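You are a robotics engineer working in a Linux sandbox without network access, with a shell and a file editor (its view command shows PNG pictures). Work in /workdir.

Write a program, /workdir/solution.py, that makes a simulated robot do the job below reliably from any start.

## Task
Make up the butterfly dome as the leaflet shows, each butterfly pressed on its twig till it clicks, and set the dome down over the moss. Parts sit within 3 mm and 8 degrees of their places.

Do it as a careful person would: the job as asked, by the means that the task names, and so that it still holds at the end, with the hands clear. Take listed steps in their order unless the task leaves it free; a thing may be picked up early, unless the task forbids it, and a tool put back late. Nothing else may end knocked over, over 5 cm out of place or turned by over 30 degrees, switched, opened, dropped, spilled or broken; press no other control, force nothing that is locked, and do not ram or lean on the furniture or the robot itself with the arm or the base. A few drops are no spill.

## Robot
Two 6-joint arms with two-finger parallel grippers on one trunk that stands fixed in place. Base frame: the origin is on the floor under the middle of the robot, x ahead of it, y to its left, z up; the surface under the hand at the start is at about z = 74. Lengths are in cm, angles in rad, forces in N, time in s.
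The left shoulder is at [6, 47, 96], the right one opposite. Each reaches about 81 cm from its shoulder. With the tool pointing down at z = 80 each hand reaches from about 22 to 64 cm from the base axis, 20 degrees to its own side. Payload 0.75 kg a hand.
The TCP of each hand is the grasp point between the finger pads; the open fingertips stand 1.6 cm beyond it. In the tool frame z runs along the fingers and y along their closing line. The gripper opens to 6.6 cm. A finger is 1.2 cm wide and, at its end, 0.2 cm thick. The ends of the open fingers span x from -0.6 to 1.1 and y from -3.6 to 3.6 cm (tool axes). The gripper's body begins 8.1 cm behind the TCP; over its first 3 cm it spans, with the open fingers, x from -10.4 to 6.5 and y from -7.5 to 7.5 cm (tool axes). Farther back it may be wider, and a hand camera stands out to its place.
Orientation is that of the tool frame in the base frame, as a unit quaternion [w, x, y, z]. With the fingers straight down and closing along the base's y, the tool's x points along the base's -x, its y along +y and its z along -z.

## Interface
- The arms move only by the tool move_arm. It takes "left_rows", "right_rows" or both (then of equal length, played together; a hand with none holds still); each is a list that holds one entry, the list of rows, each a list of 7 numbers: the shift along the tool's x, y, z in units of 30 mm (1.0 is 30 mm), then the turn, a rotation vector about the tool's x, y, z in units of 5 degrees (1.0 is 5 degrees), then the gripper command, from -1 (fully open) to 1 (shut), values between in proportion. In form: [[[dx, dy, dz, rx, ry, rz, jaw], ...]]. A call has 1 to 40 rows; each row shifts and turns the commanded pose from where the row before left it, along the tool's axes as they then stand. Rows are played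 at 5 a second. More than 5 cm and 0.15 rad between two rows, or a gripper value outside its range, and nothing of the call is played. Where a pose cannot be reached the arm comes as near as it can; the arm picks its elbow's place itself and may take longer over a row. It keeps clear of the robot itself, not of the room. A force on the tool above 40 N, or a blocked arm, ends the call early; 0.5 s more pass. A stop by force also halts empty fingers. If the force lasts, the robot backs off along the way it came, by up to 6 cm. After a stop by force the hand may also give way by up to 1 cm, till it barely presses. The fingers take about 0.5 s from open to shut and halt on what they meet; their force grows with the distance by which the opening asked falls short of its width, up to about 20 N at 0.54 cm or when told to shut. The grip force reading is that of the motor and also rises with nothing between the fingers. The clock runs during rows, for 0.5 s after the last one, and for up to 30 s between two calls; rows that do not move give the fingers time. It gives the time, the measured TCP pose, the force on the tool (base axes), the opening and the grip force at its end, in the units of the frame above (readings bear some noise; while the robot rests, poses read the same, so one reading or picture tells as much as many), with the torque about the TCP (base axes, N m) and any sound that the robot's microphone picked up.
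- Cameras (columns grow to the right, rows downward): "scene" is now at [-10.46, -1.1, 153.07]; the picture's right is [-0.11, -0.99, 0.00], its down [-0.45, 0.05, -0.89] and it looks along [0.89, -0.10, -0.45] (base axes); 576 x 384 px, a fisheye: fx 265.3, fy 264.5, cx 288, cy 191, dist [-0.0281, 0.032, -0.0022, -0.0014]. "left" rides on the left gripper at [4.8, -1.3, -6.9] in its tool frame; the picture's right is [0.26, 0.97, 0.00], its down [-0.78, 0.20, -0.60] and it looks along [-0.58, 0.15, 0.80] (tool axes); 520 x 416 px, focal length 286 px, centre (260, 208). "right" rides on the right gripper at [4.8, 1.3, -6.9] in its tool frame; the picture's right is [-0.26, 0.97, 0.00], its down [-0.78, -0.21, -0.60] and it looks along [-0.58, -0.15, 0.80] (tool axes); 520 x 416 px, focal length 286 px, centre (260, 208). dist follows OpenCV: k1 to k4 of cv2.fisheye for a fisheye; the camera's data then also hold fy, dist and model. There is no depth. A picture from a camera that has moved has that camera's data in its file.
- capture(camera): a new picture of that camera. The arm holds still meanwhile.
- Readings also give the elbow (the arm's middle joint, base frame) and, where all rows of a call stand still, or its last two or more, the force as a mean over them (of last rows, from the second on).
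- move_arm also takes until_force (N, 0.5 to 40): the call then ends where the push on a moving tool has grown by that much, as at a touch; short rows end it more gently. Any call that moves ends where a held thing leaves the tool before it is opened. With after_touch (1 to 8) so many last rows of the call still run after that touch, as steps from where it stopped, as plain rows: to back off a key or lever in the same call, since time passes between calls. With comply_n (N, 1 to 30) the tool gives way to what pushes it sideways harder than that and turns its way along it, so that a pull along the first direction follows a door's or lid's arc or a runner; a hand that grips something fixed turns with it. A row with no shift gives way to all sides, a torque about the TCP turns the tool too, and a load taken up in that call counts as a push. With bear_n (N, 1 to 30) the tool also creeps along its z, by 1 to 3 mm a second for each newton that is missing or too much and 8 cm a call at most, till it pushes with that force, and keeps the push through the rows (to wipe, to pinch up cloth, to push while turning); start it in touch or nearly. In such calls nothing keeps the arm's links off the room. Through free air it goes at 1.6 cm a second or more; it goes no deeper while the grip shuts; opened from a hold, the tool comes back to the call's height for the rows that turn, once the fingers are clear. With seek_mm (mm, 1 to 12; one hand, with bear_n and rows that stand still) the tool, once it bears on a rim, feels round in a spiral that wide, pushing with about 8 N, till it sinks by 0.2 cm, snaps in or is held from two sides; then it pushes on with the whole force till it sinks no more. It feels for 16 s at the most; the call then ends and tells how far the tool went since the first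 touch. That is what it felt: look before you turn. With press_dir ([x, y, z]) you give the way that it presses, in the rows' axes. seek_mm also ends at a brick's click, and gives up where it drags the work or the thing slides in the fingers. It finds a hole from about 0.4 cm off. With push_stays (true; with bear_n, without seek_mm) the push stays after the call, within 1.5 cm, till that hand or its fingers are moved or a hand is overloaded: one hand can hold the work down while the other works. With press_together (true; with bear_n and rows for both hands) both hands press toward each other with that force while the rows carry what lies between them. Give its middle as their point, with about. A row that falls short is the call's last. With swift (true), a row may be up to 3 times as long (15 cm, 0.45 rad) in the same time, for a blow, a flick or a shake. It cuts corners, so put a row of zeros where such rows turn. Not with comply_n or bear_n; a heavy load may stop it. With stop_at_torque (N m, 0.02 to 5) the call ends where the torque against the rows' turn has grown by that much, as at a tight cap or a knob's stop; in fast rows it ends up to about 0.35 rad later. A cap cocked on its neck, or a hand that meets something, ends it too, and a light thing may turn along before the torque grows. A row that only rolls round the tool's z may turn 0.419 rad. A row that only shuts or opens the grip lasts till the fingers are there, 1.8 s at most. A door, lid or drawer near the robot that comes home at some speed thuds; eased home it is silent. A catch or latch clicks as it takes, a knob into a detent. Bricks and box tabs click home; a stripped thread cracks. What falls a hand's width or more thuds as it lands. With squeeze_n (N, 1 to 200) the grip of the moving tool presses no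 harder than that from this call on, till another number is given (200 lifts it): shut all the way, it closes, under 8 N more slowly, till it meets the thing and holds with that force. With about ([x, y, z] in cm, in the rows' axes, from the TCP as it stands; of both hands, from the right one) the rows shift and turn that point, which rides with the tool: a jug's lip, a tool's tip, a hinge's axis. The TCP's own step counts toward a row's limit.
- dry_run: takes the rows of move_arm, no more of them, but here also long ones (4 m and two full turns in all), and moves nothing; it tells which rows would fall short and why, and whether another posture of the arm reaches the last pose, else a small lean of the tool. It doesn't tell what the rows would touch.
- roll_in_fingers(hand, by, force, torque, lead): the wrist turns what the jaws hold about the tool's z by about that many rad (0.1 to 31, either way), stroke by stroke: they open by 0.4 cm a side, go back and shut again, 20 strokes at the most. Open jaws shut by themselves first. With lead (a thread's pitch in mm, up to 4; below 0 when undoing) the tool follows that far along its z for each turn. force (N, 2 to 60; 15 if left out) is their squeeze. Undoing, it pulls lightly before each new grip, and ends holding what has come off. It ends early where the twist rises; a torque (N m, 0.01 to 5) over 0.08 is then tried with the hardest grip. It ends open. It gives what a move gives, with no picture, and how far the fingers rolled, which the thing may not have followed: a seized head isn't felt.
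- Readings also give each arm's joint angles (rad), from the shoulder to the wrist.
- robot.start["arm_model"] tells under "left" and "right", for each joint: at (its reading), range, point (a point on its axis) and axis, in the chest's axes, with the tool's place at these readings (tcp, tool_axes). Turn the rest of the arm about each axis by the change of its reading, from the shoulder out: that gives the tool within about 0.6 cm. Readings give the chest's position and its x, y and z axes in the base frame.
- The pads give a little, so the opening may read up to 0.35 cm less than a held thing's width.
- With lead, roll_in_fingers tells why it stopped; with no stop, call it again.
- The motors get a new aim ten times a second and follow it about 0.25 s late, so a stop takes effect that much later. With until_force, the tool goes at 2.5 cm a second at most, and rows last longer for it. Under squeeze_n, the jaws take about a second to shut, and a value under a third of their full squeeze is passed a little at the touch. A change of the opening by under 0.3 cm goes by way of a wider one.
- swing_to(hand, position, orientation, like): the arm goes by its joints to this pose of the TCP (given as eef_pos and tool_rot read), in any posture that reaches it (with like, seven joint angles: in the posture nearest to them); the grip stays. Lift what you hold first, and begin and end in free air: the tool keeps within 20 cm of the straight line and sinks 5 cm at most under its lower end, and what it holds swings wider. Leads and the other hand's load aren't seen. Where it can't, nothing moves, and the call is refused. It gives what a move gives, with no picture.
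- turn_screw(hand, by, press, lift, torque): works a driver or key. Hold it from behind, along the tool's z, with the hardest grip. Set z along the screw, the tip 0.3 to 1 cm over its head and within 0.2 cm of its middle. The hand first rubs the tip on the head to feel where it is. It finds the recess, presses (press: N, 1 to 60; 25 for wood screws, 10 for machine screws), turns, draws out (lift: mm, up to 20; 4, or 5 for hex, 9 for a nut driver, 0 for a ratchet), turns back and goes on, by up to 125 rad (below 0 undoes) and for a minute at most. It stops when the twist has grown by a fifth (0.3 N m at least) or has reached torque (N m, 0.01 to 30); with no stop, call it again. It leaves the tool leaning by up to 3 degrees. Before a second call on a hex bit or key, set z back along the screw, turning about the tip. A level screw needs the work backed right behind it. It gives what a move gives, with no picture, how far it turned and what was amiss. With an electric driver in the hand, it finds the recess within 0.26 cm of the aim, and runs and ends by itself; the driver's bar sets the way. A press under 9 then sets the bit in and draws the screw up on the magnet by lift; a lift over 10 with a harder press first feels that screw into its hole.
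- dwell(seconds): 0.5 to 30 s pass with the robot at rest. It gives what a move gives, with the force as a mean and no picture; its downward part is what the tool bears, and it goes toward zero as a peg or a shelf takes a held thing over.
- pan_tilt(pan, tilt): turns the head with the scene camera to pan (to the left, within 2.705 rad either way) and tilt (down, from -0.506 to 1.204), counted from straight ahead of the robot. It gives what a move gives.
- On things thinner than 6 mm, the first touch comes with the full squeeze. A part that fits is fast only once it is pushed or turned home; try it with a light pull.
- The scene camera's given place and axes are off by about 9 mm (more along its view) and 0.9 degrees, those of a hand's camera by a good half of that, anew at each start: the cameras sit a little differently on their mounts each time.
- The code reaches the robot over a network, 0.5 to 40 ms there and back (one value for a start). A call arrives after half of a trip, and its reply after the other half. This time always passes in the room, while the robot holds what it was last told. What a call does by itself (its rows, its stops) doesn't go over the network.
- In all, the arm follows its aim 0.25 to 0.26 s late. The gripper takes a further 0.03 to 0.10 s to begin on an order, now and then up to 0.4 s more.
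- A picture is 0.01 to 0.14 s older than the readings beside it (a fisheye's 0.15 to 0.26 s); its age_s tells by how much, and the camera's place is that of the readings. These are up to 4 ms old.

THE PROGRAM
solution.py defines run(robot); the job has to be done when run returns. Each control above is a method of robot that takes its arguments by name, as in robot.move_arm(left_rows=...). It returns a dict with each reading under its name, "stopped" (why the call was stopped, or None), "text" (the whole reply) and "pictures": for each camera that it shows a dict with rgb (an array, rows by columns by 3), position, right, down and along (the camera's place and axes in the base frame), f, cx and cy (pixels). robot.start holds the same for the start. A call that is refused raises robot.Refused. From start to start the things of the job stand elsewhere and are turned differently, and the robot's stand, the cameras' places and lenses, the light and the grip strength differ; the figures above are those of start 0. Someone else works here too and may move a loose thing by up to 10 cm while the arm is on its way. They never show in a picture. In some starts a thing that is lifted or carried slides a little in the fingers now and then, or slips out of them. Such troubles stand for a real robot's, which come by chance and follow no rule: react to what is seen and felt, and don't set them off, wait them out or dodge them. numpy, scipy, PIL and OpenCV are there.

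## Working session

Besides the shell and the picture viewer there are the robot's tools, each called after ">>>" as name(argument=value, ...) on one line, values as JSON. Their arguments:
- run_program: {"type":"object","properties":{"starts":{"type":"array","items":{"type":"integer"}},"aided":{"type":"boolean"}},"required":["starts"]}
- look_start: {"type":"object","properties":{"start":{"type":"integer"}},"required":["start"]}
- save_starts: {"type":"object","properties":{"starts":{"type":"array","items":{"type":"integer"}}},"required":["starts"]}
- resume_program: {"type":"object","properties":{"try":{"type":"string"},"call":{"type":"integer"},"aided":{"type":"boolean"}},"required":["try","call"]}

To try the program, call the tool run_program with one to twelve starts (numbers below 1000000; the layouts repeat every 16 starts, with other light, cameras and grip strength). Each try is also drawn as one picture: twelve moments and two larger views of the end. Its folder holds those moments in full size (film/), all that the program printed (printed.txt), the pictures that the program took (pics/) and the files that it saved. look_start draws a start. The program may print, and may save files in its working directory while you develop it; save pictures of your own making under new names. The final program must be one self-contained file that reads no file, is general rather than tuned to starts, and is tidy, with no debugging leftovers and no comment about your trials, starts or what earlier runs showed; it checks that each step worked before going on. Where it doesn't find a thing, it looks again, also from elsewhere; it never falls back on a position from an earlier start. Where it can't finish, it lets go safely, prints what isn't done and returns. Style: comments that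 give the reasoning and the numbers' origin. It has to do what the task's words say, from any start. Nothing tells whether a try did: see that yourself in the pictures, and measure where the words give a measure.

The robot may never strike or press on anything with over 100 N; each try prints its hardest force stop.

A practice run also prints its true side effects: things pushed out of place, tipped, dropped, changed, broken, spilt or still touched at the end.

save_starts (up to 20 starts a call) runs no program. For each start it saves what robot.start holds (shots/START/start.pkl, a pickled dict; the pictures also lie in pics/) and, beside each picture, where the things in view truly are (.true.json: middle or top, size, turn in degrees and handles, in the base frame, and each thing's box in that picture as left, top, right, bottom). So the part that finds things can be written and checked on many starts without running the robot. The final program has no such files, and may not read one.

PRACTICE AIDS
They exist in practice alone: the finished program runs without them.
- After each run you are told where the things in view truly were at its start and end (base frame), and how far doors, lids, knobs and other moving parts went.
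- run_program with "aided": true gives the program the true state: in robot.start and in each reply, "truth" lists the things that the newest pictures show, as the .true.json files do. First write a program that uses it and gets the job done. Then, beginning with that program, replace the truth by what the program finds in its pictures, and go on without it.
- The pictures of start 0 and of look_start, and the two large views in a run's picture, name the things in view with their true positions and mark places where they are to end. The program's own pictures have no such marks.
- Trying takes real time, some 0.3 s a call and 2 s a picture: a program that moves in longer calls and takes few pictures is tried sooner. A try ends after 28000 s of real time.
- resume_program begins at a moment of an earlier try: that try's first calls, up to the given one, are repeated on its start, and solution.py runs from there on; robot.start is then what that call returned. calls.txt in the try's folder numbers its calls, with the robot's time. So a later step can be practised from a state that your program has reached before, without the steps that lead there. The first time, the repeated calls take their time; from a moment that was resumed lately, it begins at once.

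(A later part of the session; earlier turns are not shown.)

```bash
cd /workdir && ls && wc -l src/*.py
```

```text
dev
pics
runs
shots
solution.py
src
start0
tmp
trace.txt
  118 src/a_head.py
   31 src/b0_solid.py
  136 src/b1_kit.py
  218 src/c_vision.py
  224 src/d_arm.py
  132 src/e_space.py
  196 src/f_look.py
  126 src/g_find.py
  148 src/h0_plan.py
  216 src/h1_work.py
  177 src/i_job.py
 1722 total
```

```bash
cd /workdir && cat src/a_head.py src/b0_solid.py src/b1_kit.py
```

```text
"""Make up the butterfly dome as its leaflet shows.

Leaflet: (2) the crystal into the rear hole, the toadstools into the middle and the front one;
(3) the long twigs into the rear pair of holes, the short ones into the front pair; (4) yellow
and pink onto the short twigs; (5) blue and orange onto the long ones, all heads to the rear;
(6) the dome over the moss.

The arms are read a centimetre and some degrees wrong, and the pegs need a millimetre. So each arm
is first calibrated on the base, and each part is then placed by eye: its outline and that of its
place are fitted in the same pictures, one by the carrying hand and one, from the side, by the other.

Lengths are in cm and angles in rad. A pose is a 4 x 4 matrix, in the base frame unless said otherwise.
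"""
import collections
import contextlib
import itertools

import cv2
import numpy as np
from scipy.linalg import block_diag
from scipy.optimize import least_squares
from scipy.spatial import ConvexHull
from scipy.spatial.transform import Rotation

DEG = np.pi / 180
UP = np.array([0.0, 0.0, 1.0])


class Failed(Exception):
    """A step did not work; the message says how."""


class Unreachable(Failed):
    """A hand can't get to where it would have to be, and has not moved."""


# ---------------------------------------------------------------- poses

def rot(vector):
    return Rotation.from_rotvec(vector).as_matrix()


def rotvec(matrix):
    return Rotation.from_matrix(matrix).as_rotvec()


def about(axis, angle):
    """Rotation matrices about coordinate axis 0, 1 or 2, for one angle or an array of them."""
    cos, sin = np.cos(angle), np.sin(angle)
    i, j = (axis + 1) % 3, (axis + 2) % 3
    matrix = np.zeros(np.shape(angle) + (3, 3))
    matrix[..., axis, axis] = 1
    matrix[..., i, i], matrix[..., i, j], matrix[..., j, i], matrix[..., j, j] = cos, -sin, sin, cos
    return matrix


def make_pose(position, rotation=np.eye(3)):
    position = np.asarray(position, float)
    pose = np.zeros(np.broadcast_shapes(position.shape[:-1], rotation.shape[:-2]) + (4, 4))
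    pose[..., :3, :3], pose[..., :3, 3], pose[..., 3, 3] = rotation, position, 1
    return pose


def shifted(pose, shift):
    return make_pose(shift) @ pose


def spun(pose, angles):
    """A pose, turned about its own z."""
    return pose @ make_pose([0, 0, 0], about(2, angles))


def apply(pose, points):
    """Rows of points, carried by one pose or by each of a stack of poses."""
    points = np.asarray(points, float)
    if points.ndim == 1:
        return pose[..., :3, :3] @ points + pose[..., :3, 3]
    return points @ np.swapaxes(pose[..., :3, :3], -1, -2) + pose[..., None, :3, 3]


def length(vectors):
    return np.sqrt(np.sum(np.square(vectors), axis=-1))


def unit(vectors):
    return vectors / np.maximum(length(vectors), 1e-9)[..., None]


def wrap(angle, period=2 * np.pi):
    return (angle + period / 2) % period - period / 2


def lean_of(pose):
    """The angle between a pose's z and the vertical."""
    return np.arccos(np.clip(pose[..., 2, 2], -1, 1))


def swing(a, b):
    """The shortest rotation that takes unit vector a to b."""
    axis = np.cross(a, b)
    if length(axis) < 1e-6:
        axis = np.cross(a, np.eye(3)[np.argmin(np.abs(a))])
    return rot(unit(axis) * np.arccos(np.clip(a @ b, -1, 1)))


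def aligned(pose, other):
    """A pose, brought onto the other's origin and z axis with the least turn."""
    return make_pose(other[:3, 3], swing(pose[:3, 2], other[:3, 2]) @ pose[:3, :3])


def yaw_of(pose):
    """The heading of a pose's x, once the pose is set upright."""
    x = swing(pose[:3, 2], UP) @ pose[:3, 0]
    return np.arctan2(x[1], x[0])


inverse = np.linalg.inv


# ---------------------------------------------------------------- shapes

class Solid:
    """A convex piece of a thing, of one colour."""

    def __init__(self, colour, corners):
        self.colour = colour
        self.corners = np.array(corners, float)
        self.planes = np.unique(ConvexHull(self.corners).equations.round(4), axis=0)
        self.middle = (self.corners.min(0) + self.corners.max(0)) / 2
        self.radius = length(self.corners - self.middle).max()

    def hides(self, eye, points):
        """Which points lie in or behind this solid, seen from the eye."""
        hidden = length(np.cross(unit(points - eye), self.middle - eye)) < self.radius
        if hidden.any():
            start = self.planes[:, :3] @ eye + self.planes[:, 3]
            rate = (points[hidden] - eye) @ self.planes[:, :3].T + 1e-12
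            crossing = -start / rate
            enter = np.max(np.where(rate < 0, crossing, 0), axis=1)
            leave = np.min(np.where(rate > 0, crossing, 1), axis=1)
            hidden[hidden] = enter < np.minimum(leave, 1)
        return hidden


def lathe(colour, profile, sides=24, at=(0, 0)):
    """A solid of revolution about z from (radius, height) pairs."""
    angles = np.arange(sides) * 2 * np.pi / sides
    return Solid(colour, [(at[0] + r * np.cos(a), at[1] + r * np.sin(a), z) for r, z in profile for a in angles])



def block(radius, bottom, top, half=(0, 0), at=(0, 0)):
    """What the hands keep out of: an upright cylinder or, with `half` its half sides, a rounded box."""
    return np.array([*at, (bottom + top) / 2, *half, (top - bottom) / 2, radius])


def block_gap(shape, points):
    """How far points, given in the block's frame, lie outside it (negative: inside)."""
    beyond = np.abs(points - shape[:3]) - shape[3:6]
    side = length(np.maximum(beyond[..., :2], 0)) - shape[6]
    return np.where((side > 0) & (beyond[..., 2] > 0), np.hypot(side, beyond[..., 2]), np.maximum(side, beyond[..., 2]))


def block_solid(shape):
    turns = (np.arange(16) + 0.5) * np.pi / 8
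    round_ = np.stack([np.cos(turns), np.sin(turns)], axis=1)
    return Solid("", [shape[:3] + [x, y, z] for x, y in round_ * shape[6] + np.sign(round_) * shape[3:5]
                      for z in (-shape[5], shape[5])])


# ---------------------------------------------------------------- the kit
# Its sizes were measured by fitting outlines to close pictures. A part's origin is the middle
# of its foot and its z points up. The base's origin is the middle of the moss's top, x to the rear.

TABLE_Z = 74.0  # given with the task
BOARD, TABLE, PLINTH = -2.4, -3.5, -0.8  # their tops, from the top of the moss
BOARD_AT, BOARD_HALF = np.array([-1.0, 0.0]), np.array([16.0, 33.0])
HOLES = {"rear": (5.0, 0), "middle": (-0.2, 0), "front": (-4.7, 0), "rear left": (2.5, 3.1),
         "rear right": (2.5, -3.1), "front left": (-2.1, 3.4), "front right": (-2.1, -3.4)}
PEG, PIN, SOCKET = 1.2, 0.8, 0.7  # the length of a peg and of a twig's pin, and how deep that goes into a butterfly


class Kind:
    """A sort of thing: its looks, its bulk, where it is gripped and how it can rest.

    `grips` holds (x, y, z, width, headings, liking), with the tool's headings that put the pads on good faces.
    `steady` are the ways to set it down, and `tumbled` the other ways it may come to rest; each is (lean, spin),
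    for spun about its z and then leant about y. All these angles are degrees.
    """

    def __init__(self, name, colour, solids, blocks, grips=(), steady=((0, 0),), tumbled=(), symmetry=0):
        self.name, self.colour, self.solids, self.blocks, self.grips = name, colour, solids, blocks, grips
        self.rests = [about(1, lean * DEG) @ about(2, spin * DEG) for lean, spin in (*steady, *tumbled)]
        self.steady = self.rests[:len(steady)]
        self.symmetry = symmetry  # the turn after which it looks the same, 0 if it is round
        self.corners = np.concatenate([solid.corners for solid in solids])
        self.height = self.corners[:, 2].max()
        self.patch = np.concatenate([solid.corners for solid in solids if solid.colour == colour])
        self.mark = (self.patch.min(0) + self.patch.max(0)) / 2  # the middle of its main colour


ALL_ROUND = range(0, 360, 10)


def twig(name, height):
    top = height - PIN
    solids = [lathe("bark", [(0.4, 0), (0.4, PEG)]), lathe("bark", [(0.645, PEG), (0.595, top)]),
              lathe("brass", [(0.3, top), (0.3, height - 0.2), (0.15, height)])]
    # Held low, it swings less in the fingers, and the hand's camera has its foot in view.
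    grips = [(0, 0, top - down, 1.3, ALL_ROUND, 0.82 + 0.08 * down) for down in (0.9, 1.8, 3.2) if top - down > 3]
    return Kind(name, "bark", solids, [block(0.66, 0, height)], grips, [(90, 0)], [(0, 0)])


def end_for_end(kind):
    """The pose, in a twig's own frame, that swaps its peg and its pin."""
    return make_pose((kind.height - PIN + PEG) * UP, about(1, np.pi))


def butterfly(colour):
    """The head points along x. The wings are egg-shaped plates, 0.36 thick, that rise by 0.24 rad."""
    turn = np.arange(24) * np.pi / 12
    solids = [lathe("black", [(0.72, 0), (0.72, 0.98)]),
              Solid("black", [(x, r * np.cos(a), 1.42 + r * np.sin(a))
                              for x, r in ((-1.05, 0.1), (0.3, 0.23), (1.0, 0.13)) for a in turn[::3]])]
    for middle, long, wide, heading, egg in (((0.587, 1.157), 1.027, 0.667, 0.87, 0),
                                             ((-0.694, 0.832), 0.754, 0.623, 2.424, 0.27)):
        edge = np.stack([long * np.cos(turn), wide * np.sin(turn) * (1 + egg * np.cos(turn))], axis=1)
        edge = edge @ about(2, heading)[:2, :2].T + middle
        solids += [Solid(colour, [(x, side * (y - 0.043 * face), 1.065 + 0.244 * y + 0.175 * face)
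                                  for x, y in edge for face in (-1, 1)]) for side in (-1, 1)]
    # From a fore wing to the opposite hind wing the grip passes over the socket, so a push doesn't tip it.
    grips = [(0.13, -0.2 * side, 1.3, 4.1, (33 * side, -147 * side), 1) for side in (-1, 1)]
    # To set a fallen one up again: by the two wings that point up, or by the socket.
    grips += [(0.9, 0, 1.5, 4.15, (0, 180), 0.5), (-0.75, 0, 1.45, 3.2, (0, 180), 0.5), (0, 0, 0, 1.45, (0, 180), 0.5)]
    grips += [(0, 1.15 * side, 1.35, 2.85, (90, -90), 0.5) for side in (-1, 1)]
    blocks = [block(0.72, 0, 1), block(0.6, 0.9, 1.8, (0.85, 1.45), (0.05, 0))]
    tumbled = (55, 0), (55, 180), (50, 105), (50, -105), (180, 0)
    return Kind(colour + " butterfly", colour, solids, blocks, grips, tumbled=tumbled, symmetry=360)


BASE = Kind("base", "moss",
            [lathe("moss", [(6.555, PLINTH), (6.555, -0.02)], 96)]
            + [lathe("hole", [(0.615, -0.015), (0.615, -0.005)], at=hole) for hole in HOLES.values()],
            [block(7.85, TABLE, PLINTH), block(6.6, TABLE, 0)])
CRYSTAL = Kind("crystal", "purple",
               [lathe("purple", [(0.4, 0), (0.4, PEG)]), lathe("purple", [(0.79, PEG), (0.925, 4.06), (0, 5.4)], 6)],
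               [block(0.93, 0, 5.4)],
               [(0, 0, 3.2, 1.6, range(0, 360, 60), 1), (0, 0, 3.2, 1.8, range(30, 360, 60), 0.6),
                (0, 0, 3.2, 1.7, range(15, 360, 30), 0.5)],  # across its flats, across its edges, and in between
               [(0, 0), (87, 30)], symmetry=60)
TOADSTOOL = Kind("toadstool", "red",
                 [lathe("cream", [(0.4, 0), (0.4, 1.28)]), lathe("cream", [(0.68, 1.28), (0.51, 2.57)]),
                  lathe("red", [(1.13, 2.57), (1.18, 2.77), (1.2, 3.3), (1.05, 3.7), (0.79, 4.0), (0.25, 4.27)])],
                 [block(0.68, 0, 2.5), block(1.22, 2.5, 3.7), block(0.9, 3.7, 4.2)],
                 [(0, 0, 3.0, 2.4, ALL_ROUND, 1), (0, 0, 3.4, 2.4, ALL_ROUND, 0.6)],
                 [(0, 0), (75, 0)], [(94, 0), (135, 0), (180, 0)])
LONG_TWIG, SHORT_TWIG = twig("long twig", 9.4), twig("short twig", 6.0)
YELLOW, PINK, BLUE, ORANGE = (butterfly(colour) for colour in ("yellow", "pink", "blue", "orange"))
# Of the dome only the brass shows well: the band round its rim, here in 24 convex pieces, and its knob.
BAND = [Solid("band", [(7.1 * np.cos(a), 7.1 * np.sin(a), z) for a in np.radians(start + np.arange(0, 16, 5))
                       for z in (0, 0.4)]) for start in range(0, 360, 15)]
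DOME = Kind("dome", "brass",
            [*BAND, lathe("brass", [(1.97, 13.77), (1.97, 13.94), (0.67, 14.17)]),
             lathe("brass", [(0.67, 13.9), (0.67, 14.75)]),
             lathe("brass", [(1.1, 14.75), (1.385, 15.05), (1.385, 16.2), (1.1, 16.5)])],
            [block(7.1, 0, 11.5), block(6.4, 11.5, 13), block(4.5, 13, 14), block(1.4, 14, 16.5)],
            [(0, 0, 15.6, 2.8, ALL_ROUND, 1)])
GLASS = lathe("", [(6.6, 0), (6.6, 12)])  # what is seen through it is too dull to count on
# In the base's frame: the two racks and four studs, the cleats round the base, the board and the table.
HOLDERS = [block(0.3, BOARD, -1.1, (11.7, 1.2), (-1.5, 16)), block(0.3, BOARD, -1.1, (9, 1.2), (-2, 25))]
HOLDERS += [block(0.7, BOARD, -1.4, at=(x, y)) for x in (-12, -4.5) for y in (-15, -23.5)]
CLEATS = block(1, BOARD, -1.6, (8.2, 8.2))
GROUND = [block(0.1, -50, BOARD, BOARD_HALF, BOARD_AT), block(200, -50, TABLE)]
# Behind the board the leaflet leans back, 27 high; beside the board are baskets, 10 high.
SURROUNDINGS = [block(1, -50, 7, (10, 60), (31, 0)), block(1, -50, 24, (10, 60), (35, 0)),
                block(1, -50, 6, (12, 12), (18, 51)), block(1, -50, 6, (12, 12), (18, -51))]


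class Thing:
    def __init__(self, kind, pose):
        self.kind, self.pose = kind, pose

    @property
    def mark(self):
        return apply(self.pose, self.kind.mark)
```

```bash
cd /workdir && cat src/c_vision.py src/d_arm.py
```

```text
# ---------------------------------------------------------------- pictures

# Pictures are balanced so that the board has this colour; the hues below hold after that.
BOARD_RGB = np.array([0.62, 0.68, 0.74])
# Per colour: the middle and half width of its hue (degrees), its saturation and its brightness.
COLOURS = {
    "red": (1, 11, (0.42, 2), (0.08, 9)),
    "orange": (22, 8, (0.52, 2), (0.26, 9)),
    "yellow": (51, 9, (0.48, 2), (0.2, 9)),
    "blue": (220, 16, (0.40, 2), (0.1, 9)),
    "pink": (331, 19, (0.20, 2), (0.2, 9)),
    "purple": (268, 26, (0.27, 2), (0.08, 9)),
    "moss": (88, 22, (0.33, 2), (0.05, 9)),
    "brass": (39, 12, (0.47, 2), (0.08, 9)),
    "dull brass": (42, 22, (0.20, 2), (0.05, 0.52)),
    "bark": (27, 17, (0.30, 2), (0.04, 0.46)),
    "cream": (35, 180, (-1, 0.24), (0.24, 9)),
    "black": (0, 999, (-1, 0.36), (-1, 0.30)),
}


class View:
    """A picture with its camera's pose (x right, y down, z along)."""

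    def __init__(self, picture, pose, blockers=()):
        self.rgb = np.asarray(picture["rgb"], np.float32)
        self.pose = pose
        self.doubt = 0.2 ** 2 * np.eye(3)  # the covariance of its place, as a calibrated arm gives it
        self.blockers = list(blockers)  # (pose, solids) of the fingers that were in front of it
        self.focal = np.array([picture["f"], picture.get("fy", picture["f"])])
        self.centre = np.array([picture["cx"], picture["cy"]]) - 0.5
        self.dist = picture.get("dist")
        self.size = np.array(self.rgb.shape[1::-1])
        self.balance(255 * BOARD_RGB)

    def balance(self, board_rgb):
        self.image = cv2.GaussianBlur(self.rgb * (BOARD_RGB / board_rgb).astype(np.float32), (0, 0), 0.7)
        self.masks = {}

    def mask(self, colour):
        """How well each pixel has this colour, from 0 to 1."""
        if colour == "hole":
            return 1 - self.mask("moss")
        if colour == "band":
            return np.maximum(self.mask("brass"), self.mask("dull brass"))
        if colour not in self.masks:
            middle, half, saturations, values = COLOURS[colour]
            hue, saturation, value = cv2.split(cv2.cvtColor(self.image, cv2.COLOR_RGB2HSV))
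            saturation *= value / (value + 0.01)  # in the dark, grain alone looks like colour
            margins = [(half - np.abs(wrap(hue - middle, 360))) / 4,
                       (saturation - saturations[0]) / 0.1, (saturations[1] - saturation) / 0.1,
                       (value - values[0]) / 0.04, (values[1] - value) / 0.1]
            if colour == "cream":  # pale like the board, but not bluish
                margins.append((self.image[..., 0] / (self.image[..., 2] + 1e-3) - 0.93) / 0.06)
            self.masks[colour] = np.clip(np.minimum.reduce(margins) + 0.5, 0, 1).astype(np.float32)
        return self.masks[colour]

    def project(self, points):
        local = apply(inverse(self.pose), points)
        flat = local[..., :2] / np.maximum(local[..., 2:], 0.5)
        if self.dist is not None:
            radius = np.maximum(length(flat), 1e-9)[..., None]
            flat = flat / radius * self._fisheye(np.arctan(radius))
        return flat * self.focal + self.centre

    def _fisheye(self, angle):
        return angle * np.polyval([*self.dist[::-1], 1], angle ** 2)

    def ray(self, pixels):
        flat = (np.asarray(pixels, float) - self.centre) / self.focal
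        if self.dist is not None:
            radius, angles = np.maximum(length(flat), 1e-9)[..., None], np.linspace(0, 1.45, 300)
            flat = flat / radius * np.tan(np.interp(radius, self._fisheye(angles), angles))
        return unit(np.concatenate([flat, np.ones_like(flat[..., :1])], -1)) @ self.pose[:3, :3].T

    def at_height(self, pixels, z):
        ray = self.ray(pixels)
        return self.pose[:3, 3] + ray * (z - self.pose[2, 3]) / np.minimum(ray[..., 2:], -1e-3)

    def frames(self, pixels, margin=3):
        return np.all((pixels >= margin) & (pixels <= self.size - 1 - margin), axis=-1)

    def sees(self, points, blockers=()):
        """Which of the points are in the picture, and behind neither the fingers nor the blockers."""
        seen = self.frames(self.project(points))
        for pose, solids in self.blockers + list(blockers):
            back = inverse(pose)
            eye, local = apply(back, self.pose[:3, 3]), apply(back, points)
            for solid in solids:
                seen &= ~solid.hides(eye, local)
        return seen

    def patches(self, colour):
        """Where a colour is: without thin fringes, and with gaps like a butterfly's body bridged."""
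        mask = cv2.morphologyEx((self.mask(colour) > 0.5).astype(np.uint8), cv2.MORPH_OPEN, np.ones((3, 3), np.uint8))
        return cv2.morphologyEx(mask, cv2.MORPH_CLOSE, np.ones((7, 7), np.uint8))

    def blobs(self, colour):
        """(middle, area) of each patch of a colour."""
        _, _, stats, middles = cv2.connectedComponentsWithStats(self.patches(colour))
        return list(zip(middles[1:], stats[1:, cv2.CC_STAT_AREA]))


def sample(image, pixels):
    pixels = np.asarray(pixels, np.float32)
    if pixels.ndim == 2:
        batches = [sample(image, pixels[None, k:k + 30000])[0] for k in range(0, len(pixels), 30000)]  # OpenCV's limit
        return np.concatenate(batches) if batches else np.zeros((0,) + image.shape[2:])
    return cv2.remap(image, pixels[..., 0], pixels[..., 1], cv2.INTER_LINEAR, borderMode=cv2.BORDER_REPLICATE)


def outline(view, solids, pose, blockers=()):
    """The visible outline of a thing: points in its own frame, outward normals in the picture, colours."""
    rims = []
    for solid in solids:
        pixels = view.project(apply(pose, solid.corners))
        ring = cv2.convexHull(pixels.astype(np.float32), returnPoints=False)[:, 0]
        ring = np.append(ring, ring[0])
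        sides = np.diff(pixels[ring], axis=0)
        normals = unit(sides[:, ::-1] * [1, -1])
        run = np.append(0, np.cumsum(length(sides)))
        steps = np.arange(1, run[-1], np.clip(run[-1] / 250, 2, 3.5))
        side = np.searchsorted(run, steps) - 1
        share = ((steps - run[side]) / np.diff(run)[side])[:, None]
        points = solid.corners[ring[side]] * (1 - share) + solid.corners[ring[side + 1]] * share
        breadth = 2 * cv2.contourArea(pixels[ring].astype(np.float32)) / (run[-1] + 1e-9)
        shown = view.frames(view.project(apply(pose, points))) & (breadth > 2.2)  # a thinner piece is only a blur
        rims.append((points[shown], normals[side[shown]], normals, np.sum(normals * pixels[ring[:-1]], axis=1)))
    points, normals = (np.concatenate([rim[k] for rim in rims]) for k in (0, 1))
    owner = np.repeat(np.arange(len(solids)), [len(rim[0]) for rim in rims])
    colours = np.array([solid.colour for solid in solids])[owner]
    pixels, keep = view.project(apply(pose, points)), view.sees(apply(pose, points), blockers)
    eye = apply(inverse(pose), view.pose[:3, 3])
    for index, (solid, (_, _, sides, offsets)) in enumerate(zip(solids, rims)):
        # Over another solid of the thing there is an edge only in front of it and in another colour.
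        over = (owner != index) & (np.max(pixels @ sides.T - offsets, axis=1) < 1)
        keep[over] &= (colours[over] != solid.colour) & ~solid.hides(eye, points[over])
    return points[keep], normals[keep], colours[keep]


def find_edges(view, pixels, normals, colours, reach):
    """Along each normal, where its colour ends: the offset in pixels and how clear the edge is (0 to 1)."""
    offsets = np.arange(-reach - 4, reach + 4.1, 0.5)
    lines = pixels[:, None] + offsets[:, None] * normals[:, None]
    inside = np.zeros(lines.shape[:2])
    for colour in set(colours):
        inside[colours == colour] = sample(view.mask(colour), lines[colours == colour])
    # The colour tells which edge it is (1 to 3 pixels to either side); the gradient, where exactly.
    mean = cv2.blur(inside, (5, 1))
    drop = np.clip(mean[:, 3:-11] - mean[:, 11:-3], 0, 1)
    profile = sample(view.image, lines)
    slope = length(profile[:, 8:-6] - profile[:, 6:-8])
    # Grey on grey has no colour to tell by; there a step in brightness counts, for less.
    grey = np.isin(colours, ("cream", "black"))
    drop[grey] = np.maximum(drop, np.minimum(4 * slope / (length(profile[:, 7:-7]) + 0.15), 0.4))[grey]
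    offsets = offsets[7:-7]
    merit = drop * np.sqrt(slope) / (1 + (offsets / (reach + 1)) ** 2)
    peak = (slope[:, 1:-1] >= slope[:, :-2]) & (slope[:, 1:-1] >= slope[:, 2:])
    best = np.argmax(merit[:, 1:-1] * peak, axis=1) + 1
    row = np.arange(len(best))
    before, top, after = slope[row, best - 1], slope[row, best], slope[row, best + 1]
    fraction = np.clip((after - before) / np.maximum(2 * (2 * top - before - after), 1e-9), -0.5, 0.5)
    clear = np.clip(drop[row, best] / 0.35 - 0.6, 0, 1) * peak[row, best - 1]
    return offsets[best] + 0.5 * fraction, clear


class Fit:
    """The pose at which a thing's outline lies on the edges in some views.

    `spread` is how far the guess may be off: turns about, then shifts along, the axes of `frame`
    (by default the base's axes at the thing's origin). `reaches` are the search widths in pixels,
    one for each round. Views never quite agree, so each of several may see the thing shifted by its own
    drift. `shares` tells for each view how much of the outline found its edge; `evidence` is the number
    of outline points that did, less those that didn't.
    """

    def __init__(self, views, solids, guess, spread, blockers=(), frame=None, reaches=(12, 8, 5, 3, 2, 2)):
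        frame = make_pose(guess[:3, 3]) if frame is None else frame
        # An outline tells its distance only as well as the thing's size is known, to some 1.5 %.
        depths = [0.015 * (guess[:3, 3] - view.pose[:3, 3]) for view in views]
        prior = inverse(block_diag(np.diag(np.square(spread)), *(
            view.doubt + np.outer(depth, depth) if views[1:] else 1e-9 * np.eye(3)
            for view, depth in zip(views, depths))))
        state, self.pose = np.zeros(len(prior)), guess
        self.drifts = state[6:].reshape(-1, 3)
        for reach in reaches:
            found = [self._edges(view, solids, blockers, reach, frame @ make_pose(state[3:6]), drift)
                     for view, drift in zip(views, self.drifts)]
            slopes, drift_slopes, gaps, clear = zip(*found)
            slopes = np.hstack([np.vstack(slopes), block_diag(*drift_slopes)])
            owners = np.repeat(np.arange(len(views)), [len(some) for some in gaps])
            gaps, clear = np.concatenate(gaps), np.concatenate(clear)
            step, noise = np.zeros(len(state)), 0.5 + 0.4 * reach  # neighbouring edges err alike, so trust them little
            for width in (2 * reach, reach, 0.5 * reach, 0.3 * reach):
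                weight = clear / (1 + ((gaps - slopes @ step) / (width + 0.4)) ** 2) ** 2 / noise ** 2
                self.information = slopes.T @ (slopes * weight[:, None])
                step = np.linalg.solve(self.information + prior, slopes.T @ (weight * gaps) - prior @ state)
            state += step
            self.pose = frame @ make_pose(state[3:6], rot(state[:3])) @ inverse(frame) @ guess
        self.drift_doubts = [inverse((self.information + prior)[k:k + 3, k:k + 3]) for k in range(6, len(state), 3)]
        self.hits = np.bincount(owners, (clear > 0.3) & (np.abs(gaps - slopes @ step) < 1.3), len(views))
        self.counts = np.bincount(owners, minlength=len(views))
        self.shares = self.hits / np.maximum(self.counts, 12)
        self.share = self.hits.sum() / max(self.counts.sum(), 12)
        self.evidence = np.sum(2 * self.hits - self.counts)

    def _edges(self, view, solids, blockers, reach, frame, drift):
        """Per outline point: how it moves along its normal with the pose and the drift, its gap, its weight."""
        points, normals, colours = outline(view, solids, shifted(self.pose, drift), blockers)
        if not len(points):
            return np.zeros((0, 6)), np.zeros((0, 3)), np.zeros(0), np.zeros(0)
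        points = apply(self.pose, points)
        pixels = view.project(points + drift)
        slope = np.stack([np.sum((view.project(points + drift + 1e-3 * axis) - pixels) * normals, axis=1) / 1e-3
                          for axis in np.eye(3)], axis=1)
        slopes = np.hstack([np.cross(points - frame[:3, 3], slope) @ frame[:3, :3], slope @ frame[:3, :3]])
        return (slopes, slope, *find_edges(view, pixels, normals, colours, reach))


# ---------------------------------------------------------------- the arms

# From the robot's arm model: the upper arm runs 30 up and 6 ahead, the TCP is 20 beyond the wrist.
UPPER_ARM, CRANK, FOREARM, HAND = np.hypot(30, 6), np.arctan2(6, 30), 30.0, 20.0
# Joint ranges, with room for the readings' errors; only the shoulder's is used in full, for it limits the reach.
# The wrist works bent, up or down, clear of its singularity.
LOWEST = np.array([-2.0, -1.2, 0.5, -2.6, 0.17, -2.9])
HIGHEST = np.array([2.0, 1.22, 2.8, 2.6, 2.08, 2.9])
# A joint ends behind its command by its sag, plus its friction against the way it went (both as
# measured in free moves; the shoulder's hold with the hand 54 out, and grow with that lever).
SAG = np.array([0, -0.019, -0.007, 0, 0, 0])
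FRICTION = np.array([0.0022, 0.012, 0.007, 0.004, 0.0035, 0.004])
# A finger's sections, from its tip on: tool z, from x, to x, and its two faces' y beyond half the opening.
FINGER = np.array([(1.6, -0.13, 0.87, 0, 0.16), (-3.0, -1.62, 1.88, 0.39, 2.03),
                   (-4.4, -2.1, 3.1, 0.5, 2.6), (-7.5, -2.6, 3.1, 0.7, 3.2)])
PAD = np.array([0.35, 0, 0.7])  # the middle of the pads, in the tool's frame
OPEN = 6.6


def finger_solids(opening, grown=0.0):
    return [Solid("black", [(x, side * (opening / 2 + y), z + grown) for z, x0, x1, y0, y1 in FINGER[k:k + 2]
                            for x in (x0 - grown, x1 + grown) for y in (y0 - grown, y1 + grown)])
            for k in range(3) for side in (1, -1)]


def hand_balls(opening, camera):
    """Balls (x, y, z, radius) that hold the hand; those of its body have 0.5 to spare."""
    balls = [(*(camera + [0.65, 0, -0.95]), 2.1), (-9, 0, -11.5, 3.6), (-5, 0, -12, 3.4)]
    balls += [(0, y, -10.2, 3.1) for y in (-5.4, -2.7, 0, 2.7, 5.4)] + [(0, 0, z, 4.2) for z in (-13, -17, -21)]
    for z in (1.38, 0.8, 0.1, -0.7, -1.7, -2.9, -4.4, -5.9, -7.4):
        x0, x1, y0, y1 = (np.interp(-z, -FINGER[:, 0], column) for column in FINGER.T[1:])
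        radius = max((y1 - y0) / 2, 0.22)
        balls += [(x, side * (opening + y0 + y1) / 2, z, radius)
                  for x in (x0 + 0.8 * radius, x1 - 0.8 * radius) for side in (1, -1)]
    return np.array(balls)


def camera_pose(picture):
    axes = np.array([picture["right"], picture["down"], picture["along"]]).T
    return make_pose(picture["position"], Rotation.from_matrix(axes).as_matrix())


class Arm:
    """One arm. Its `joints` and `pose` are the true ones, as far as its calibration knows them."""

    def __init__(self, call, start, side):
        self.call, self.side, self.sign = call, side, 1 if side == "left" else -1
        self.given_shoulder = np.array([6.0, 47 * self.sign, 96])
        # Out of the other's way, 35 over the table, with its own half of the board in view.
        self.parked = np.array([-0.4 * self.sign, -0.15, 1.55, 0, 1.8, 0])
        self.read(start)
        self.given_mount = inverse(self.reading) @ camera_pose(start["pictures"][side])
        self.errors = np.zeros(15)
        self.aim, self.jaw, self.on_track = self.reading, OPEN, False
        self.wish, self.sense, self.trim = self.motors, np.zeros(6), np.zeros(6)
        self.board_rgb = 255 * BOARD_RGB
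        self.load, self.grip, self.width = None, None, 0  # the thing held, its pose in the tool's frame, its width

    def read(self, reply):
        turn = Rotation.from_quat(np.roll(reply[self.side + "_tool_rot"], -1)).as_matrix()
        self.reading = make_pose(reply[self.side + "_eef_pos"], turn)
        self.bent_up = reply[self.side + "_joint angles"][5] < 0
        self.opening, self.upward_force = reply[self.side + "_grip_width"], reply[self.side + "_force"][2]

    @property
    def motors(self):
        return joints_for(self.reading, self.given_shoulder, self.bent_up)  # finer than the angles as read

    @property
    def shoulder(self):
        return self.given_shoulder + self.errors[12:15]

    @property
    def mount(self):
        return make_pose(self.given_mount[:3, 3] + self.errors[9:12], self.given_mount[:3, :3] @ rot(self.errors[6:9]))

    @property
    def joints(self):
        return self.motors + self.errors[:6]

    @property
    def pose(self):
        return self.pose_at(self.joints)

    @property
    def holds(self):
        return self.load is not None and self.opening > 0.25

    def pose_at(self, joints):
        return links(joints, self.shoulder)[1]

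    def solve(self, poses, bent_up=None):
        return joints_for(poses, self.shoulder, bent_up)

    def balls(self, joints, opening=None):
        """Middles and radii of balls that hold the arm: as it is, load and all, or empty and opened so far."""
        elbow, tool = links(joints, self.shoulder)
        hand = hand_balls(max(self.opening, self.jaw) if opening is None else opening, self.given_mount[:3, 3])
        if opening is None and self.load:
            hand = np.vstack([hand, load_balls(self.load.kind, self.grip)])
        wrist = apply(tool, [0, 0, -HAND])
        forearm = np.stack([elbow + share * (wrist - elbow) for share in np.arange(0, 1, 0.17)], axis=-2)
        return np.concatenate([forearm, apply(tool, hand[:, :3])], axis=-2), np.r_[[4.5] * 6, hand[:, 3]]

    def play(self, aims, **options):
        """Command these poses, a row each. The robot rounds rows, so they are rounded here and summed alike."""
        for first in range(0, len(aims), 40):
            rows = []
            for aim in aims[first:first + 40]:
                joints = joints_for(aim, self.given_shoulder)
                joints[1] = min(joints[1], HIGHEST[1])
                step = inverse(self.aim) @ links(joints, self.given_shoulder)[1]
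                shift, turn = step[:3, 3], rotvec(step[:3, :3])
                excess = max(1, length(shift) / 4.8, length(turn) / 0.145)  # what a row can't take goes into the next
                shift, turn = (shift / excess).round(2), (turn / excess).round(3)
                self.aim = self.aim @ make_pose(shift, rot(turn))
                rows.append(np.r_[shift / 3, turn / (5 * DEG), 1 - 2 * self.jaw / OPEN].tolist())
            reply = self.call("move_arm", **{self.side + "_rows": [rows]}, **options)
            # No push here leaves the hand as much as 8 behind its command.
            if reply["stopped"] or "out of reach" in reply["text"] or length(self.aim[:3, 3] - self.reading[:3, 3]) > 8:
                self.lose_track()
                raise Failed(f"the {self.side} arm was stopped: {reply['stopped'] or 'it fell short'}")

    def lose_track(self):
        """After a stop the commanded pose is known only roughly."""
        self.aim, self.wish, self.trim, self.on_track = self.reading, self.joints, np.zeros(6), False

    def regain_track(self):
        """Rows are relative, but a swing is absolute: one to where the hand is makes the command known."""
        turn = np.roll(Rotation.from_matrix(self.aim[:3, :3]).as_quat(), 1)
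        self.call("swing_to", hand=self.side, position=self.aim[:3, 3].tolist(), orientation=turn.tolist())
        self.on_track = True

    def follow(self, way, rest=0):
        """Go through these joint angles, each joint commanded ahead by what friction takes from it."""
        aims = []
        for joints in way:
            self.sense = np.clip(self.sense + 4 * (joints - self.wish) / FRICTION, -1, 1)
            self.wish = joints
            lead = SAG + self.sense * FRICTION
            lead[1] *= length(apply(self.pose_at(joints), [0, 0, -10])[:2] - self.shoulder[:2]) / 54
            aims.append(links(joints - self.errors[:6] + lead + self.trim, self.given_shoulder)[1])
        self.play(aims + aims[-1:] * rest)

    def glide(self, goal, step=0.15):
        """Go straight to a pose, `step` a row, and learn from the miss how to aim the next glide."""
        self.wish, start = self.joints, self.pose
        shift, turn = goal[:3, 3] - start[:3, 3], rotvec(goal[:3, :3] @ start[:3, :3].T)
        shares = np.linspace(0, 1, 3 + int(max(length(shift), 15 * length(turn)) / step))[1:, None]
        way = self.solve(make_pose(start[:3, 3] + shares * shift, rot(shares * turn) @ start[:3, :3]), self.bent_up)
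        if slack(way).min() < min(-0.11, slack(self.wish)) or length((self.pose_at(way[-1]) - goal)[:3, 3]) > 0.5:
            raise Unreachable(f"the {self.side} arm doesn't reach that far")
        self.follow(way)
        self.trim = np.clip(self.trim + 0.35 * (self.wish - self.joints), -0.03, 0.03)

    def take_up(self):
        """If the shoulder last went up, take up its friction, so that it starts down together with the elbow."""
        if self.sense[1] < 0.8:
            self.sense[1], self.wish[1] = 1, self.joints[1]
            self.follow([self.wish], rest=1)

    def nudge(self, shift):
        """Shift the command as it stands. No joint's lead changes, so the hand goes straightest."""
        self.play([shifted(self.aim, share * shift) for share in (1 / 3, 2 / 3, 1)])

    def relax(self):
        """Command the joints to where they are, so that they push no more."""
        self.wish, self.sense = self.joints, np.zeros(6)
        self.follow([self.wish], rest=1)

    def set_jaw(self, opening, **options):
        self.jaw = opening
        self.play([self.aim] * 5, **options)


def links(joints, shoulder):
    """The elbow's place and the tool's pose, for one set of joint angles or a stack of them."""
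    waist, lift, elbow, roll, pitch, spin = np.moveaxis(joints, -1, 0)
    upper, fore = about(2, waist) @ about(1, lift + CRANK), about(2, waist) @ about(1, lift + elbow)
    tool = fore @ about(2, roll) @ about(1, pitch) @ about(2, spin)
    bend = shoulder + UPPER_ARM * upper[..., 2]
    return bend, make_pose(bend + FOREARM * fore[..., 2] + HAND * tool[..., 2], tool)


def joints_for(poses, shoulder, bent_up=None):
    """The joint angles for poses. Out of reach the elbow comes out all but straight, which is out of its range.

    Unless told which way, the wrist bends down, and up only where the forearm would else roll over 2 rad.
    """
    x, y, z = np.moveaxis(apply(poses, [0, 0, -HAND]) - shoulder, -1, 0)
    cosine = (x * x + y * y + z * z - UPPER_ARM ** 2 - FOREARM ** 2) / (2 * UPPER_ARM * FOREARM)
    bend = np.arccos(np.clip(cosine, -1, 0.992))
    slope = np.arctan2(np.hypot(x, y), z) - np.arctan2(FOREARM * np.sin(bend), UPPER_ARM + FOREARM * np.cos(bend))
    waist = np.arctan2(y, x)
    hand = np.swapaxes(about(2, waist) @ about(1, slope + bend), -1, -2) @ poses[..., :3, :3]
    roll, spin = np.arctan2(hand[..., 1, 2], hand[..., 0, 2]), np.arctan2(hand[..., 2, 1], -hand[..., 2, 0])
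    up = np.abs(roll) > 2 if bent_up is None else bent_up
    pitch = np.arccos(np.clip(hand[..., 2, 2], -1, 1)) * (1 - 2 * up)
    return np.stack([waist, slope - CRANK, bend + CRANK, wrap(roll + np.pi * up), pitch, wrap(spin + np.pi * up)], -1)


def slack(joints):
    """How far the joints are from the nearest end of a range (negative: beyond it)."""
    joints = np.where(np.arange(6) == 4, np.abs(joints), joints)
    return np.min(np.minimum(joints - LOWEST, HIGHEST - joints), axis=-1)


def tool_turn(heading, tilt):
    """Fingers down, then tilted ahead toward the heading; they close level, with the camera beneath them."""
    return about(2, heading) @ about(1, np.pi - np.asarray(tilt))


def load_balls(kind, grip):
    """Balls that hold a carried thing, in the tool's frame."""
    balls = []
    for shape in kind.blocks:
        radius = length(shape[3:5]) + shape[6]
        size = min(radius, 1.0)
        turns = np.linspace(0, 2 * np.pi, 1 + int(4 * (radius - size)), endpoint=False)
        for z in shape[2] + np.linspace(-1, 1, 1 + int(shape[5])) * max(shape[5] - 0.7 * size, 0):
            balls += [(*apply(grip, [(radius - size) * np.cos(a), (radius - size) * np.sin(a), z]), size) for a in turns]
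    return np.array(balls)
```

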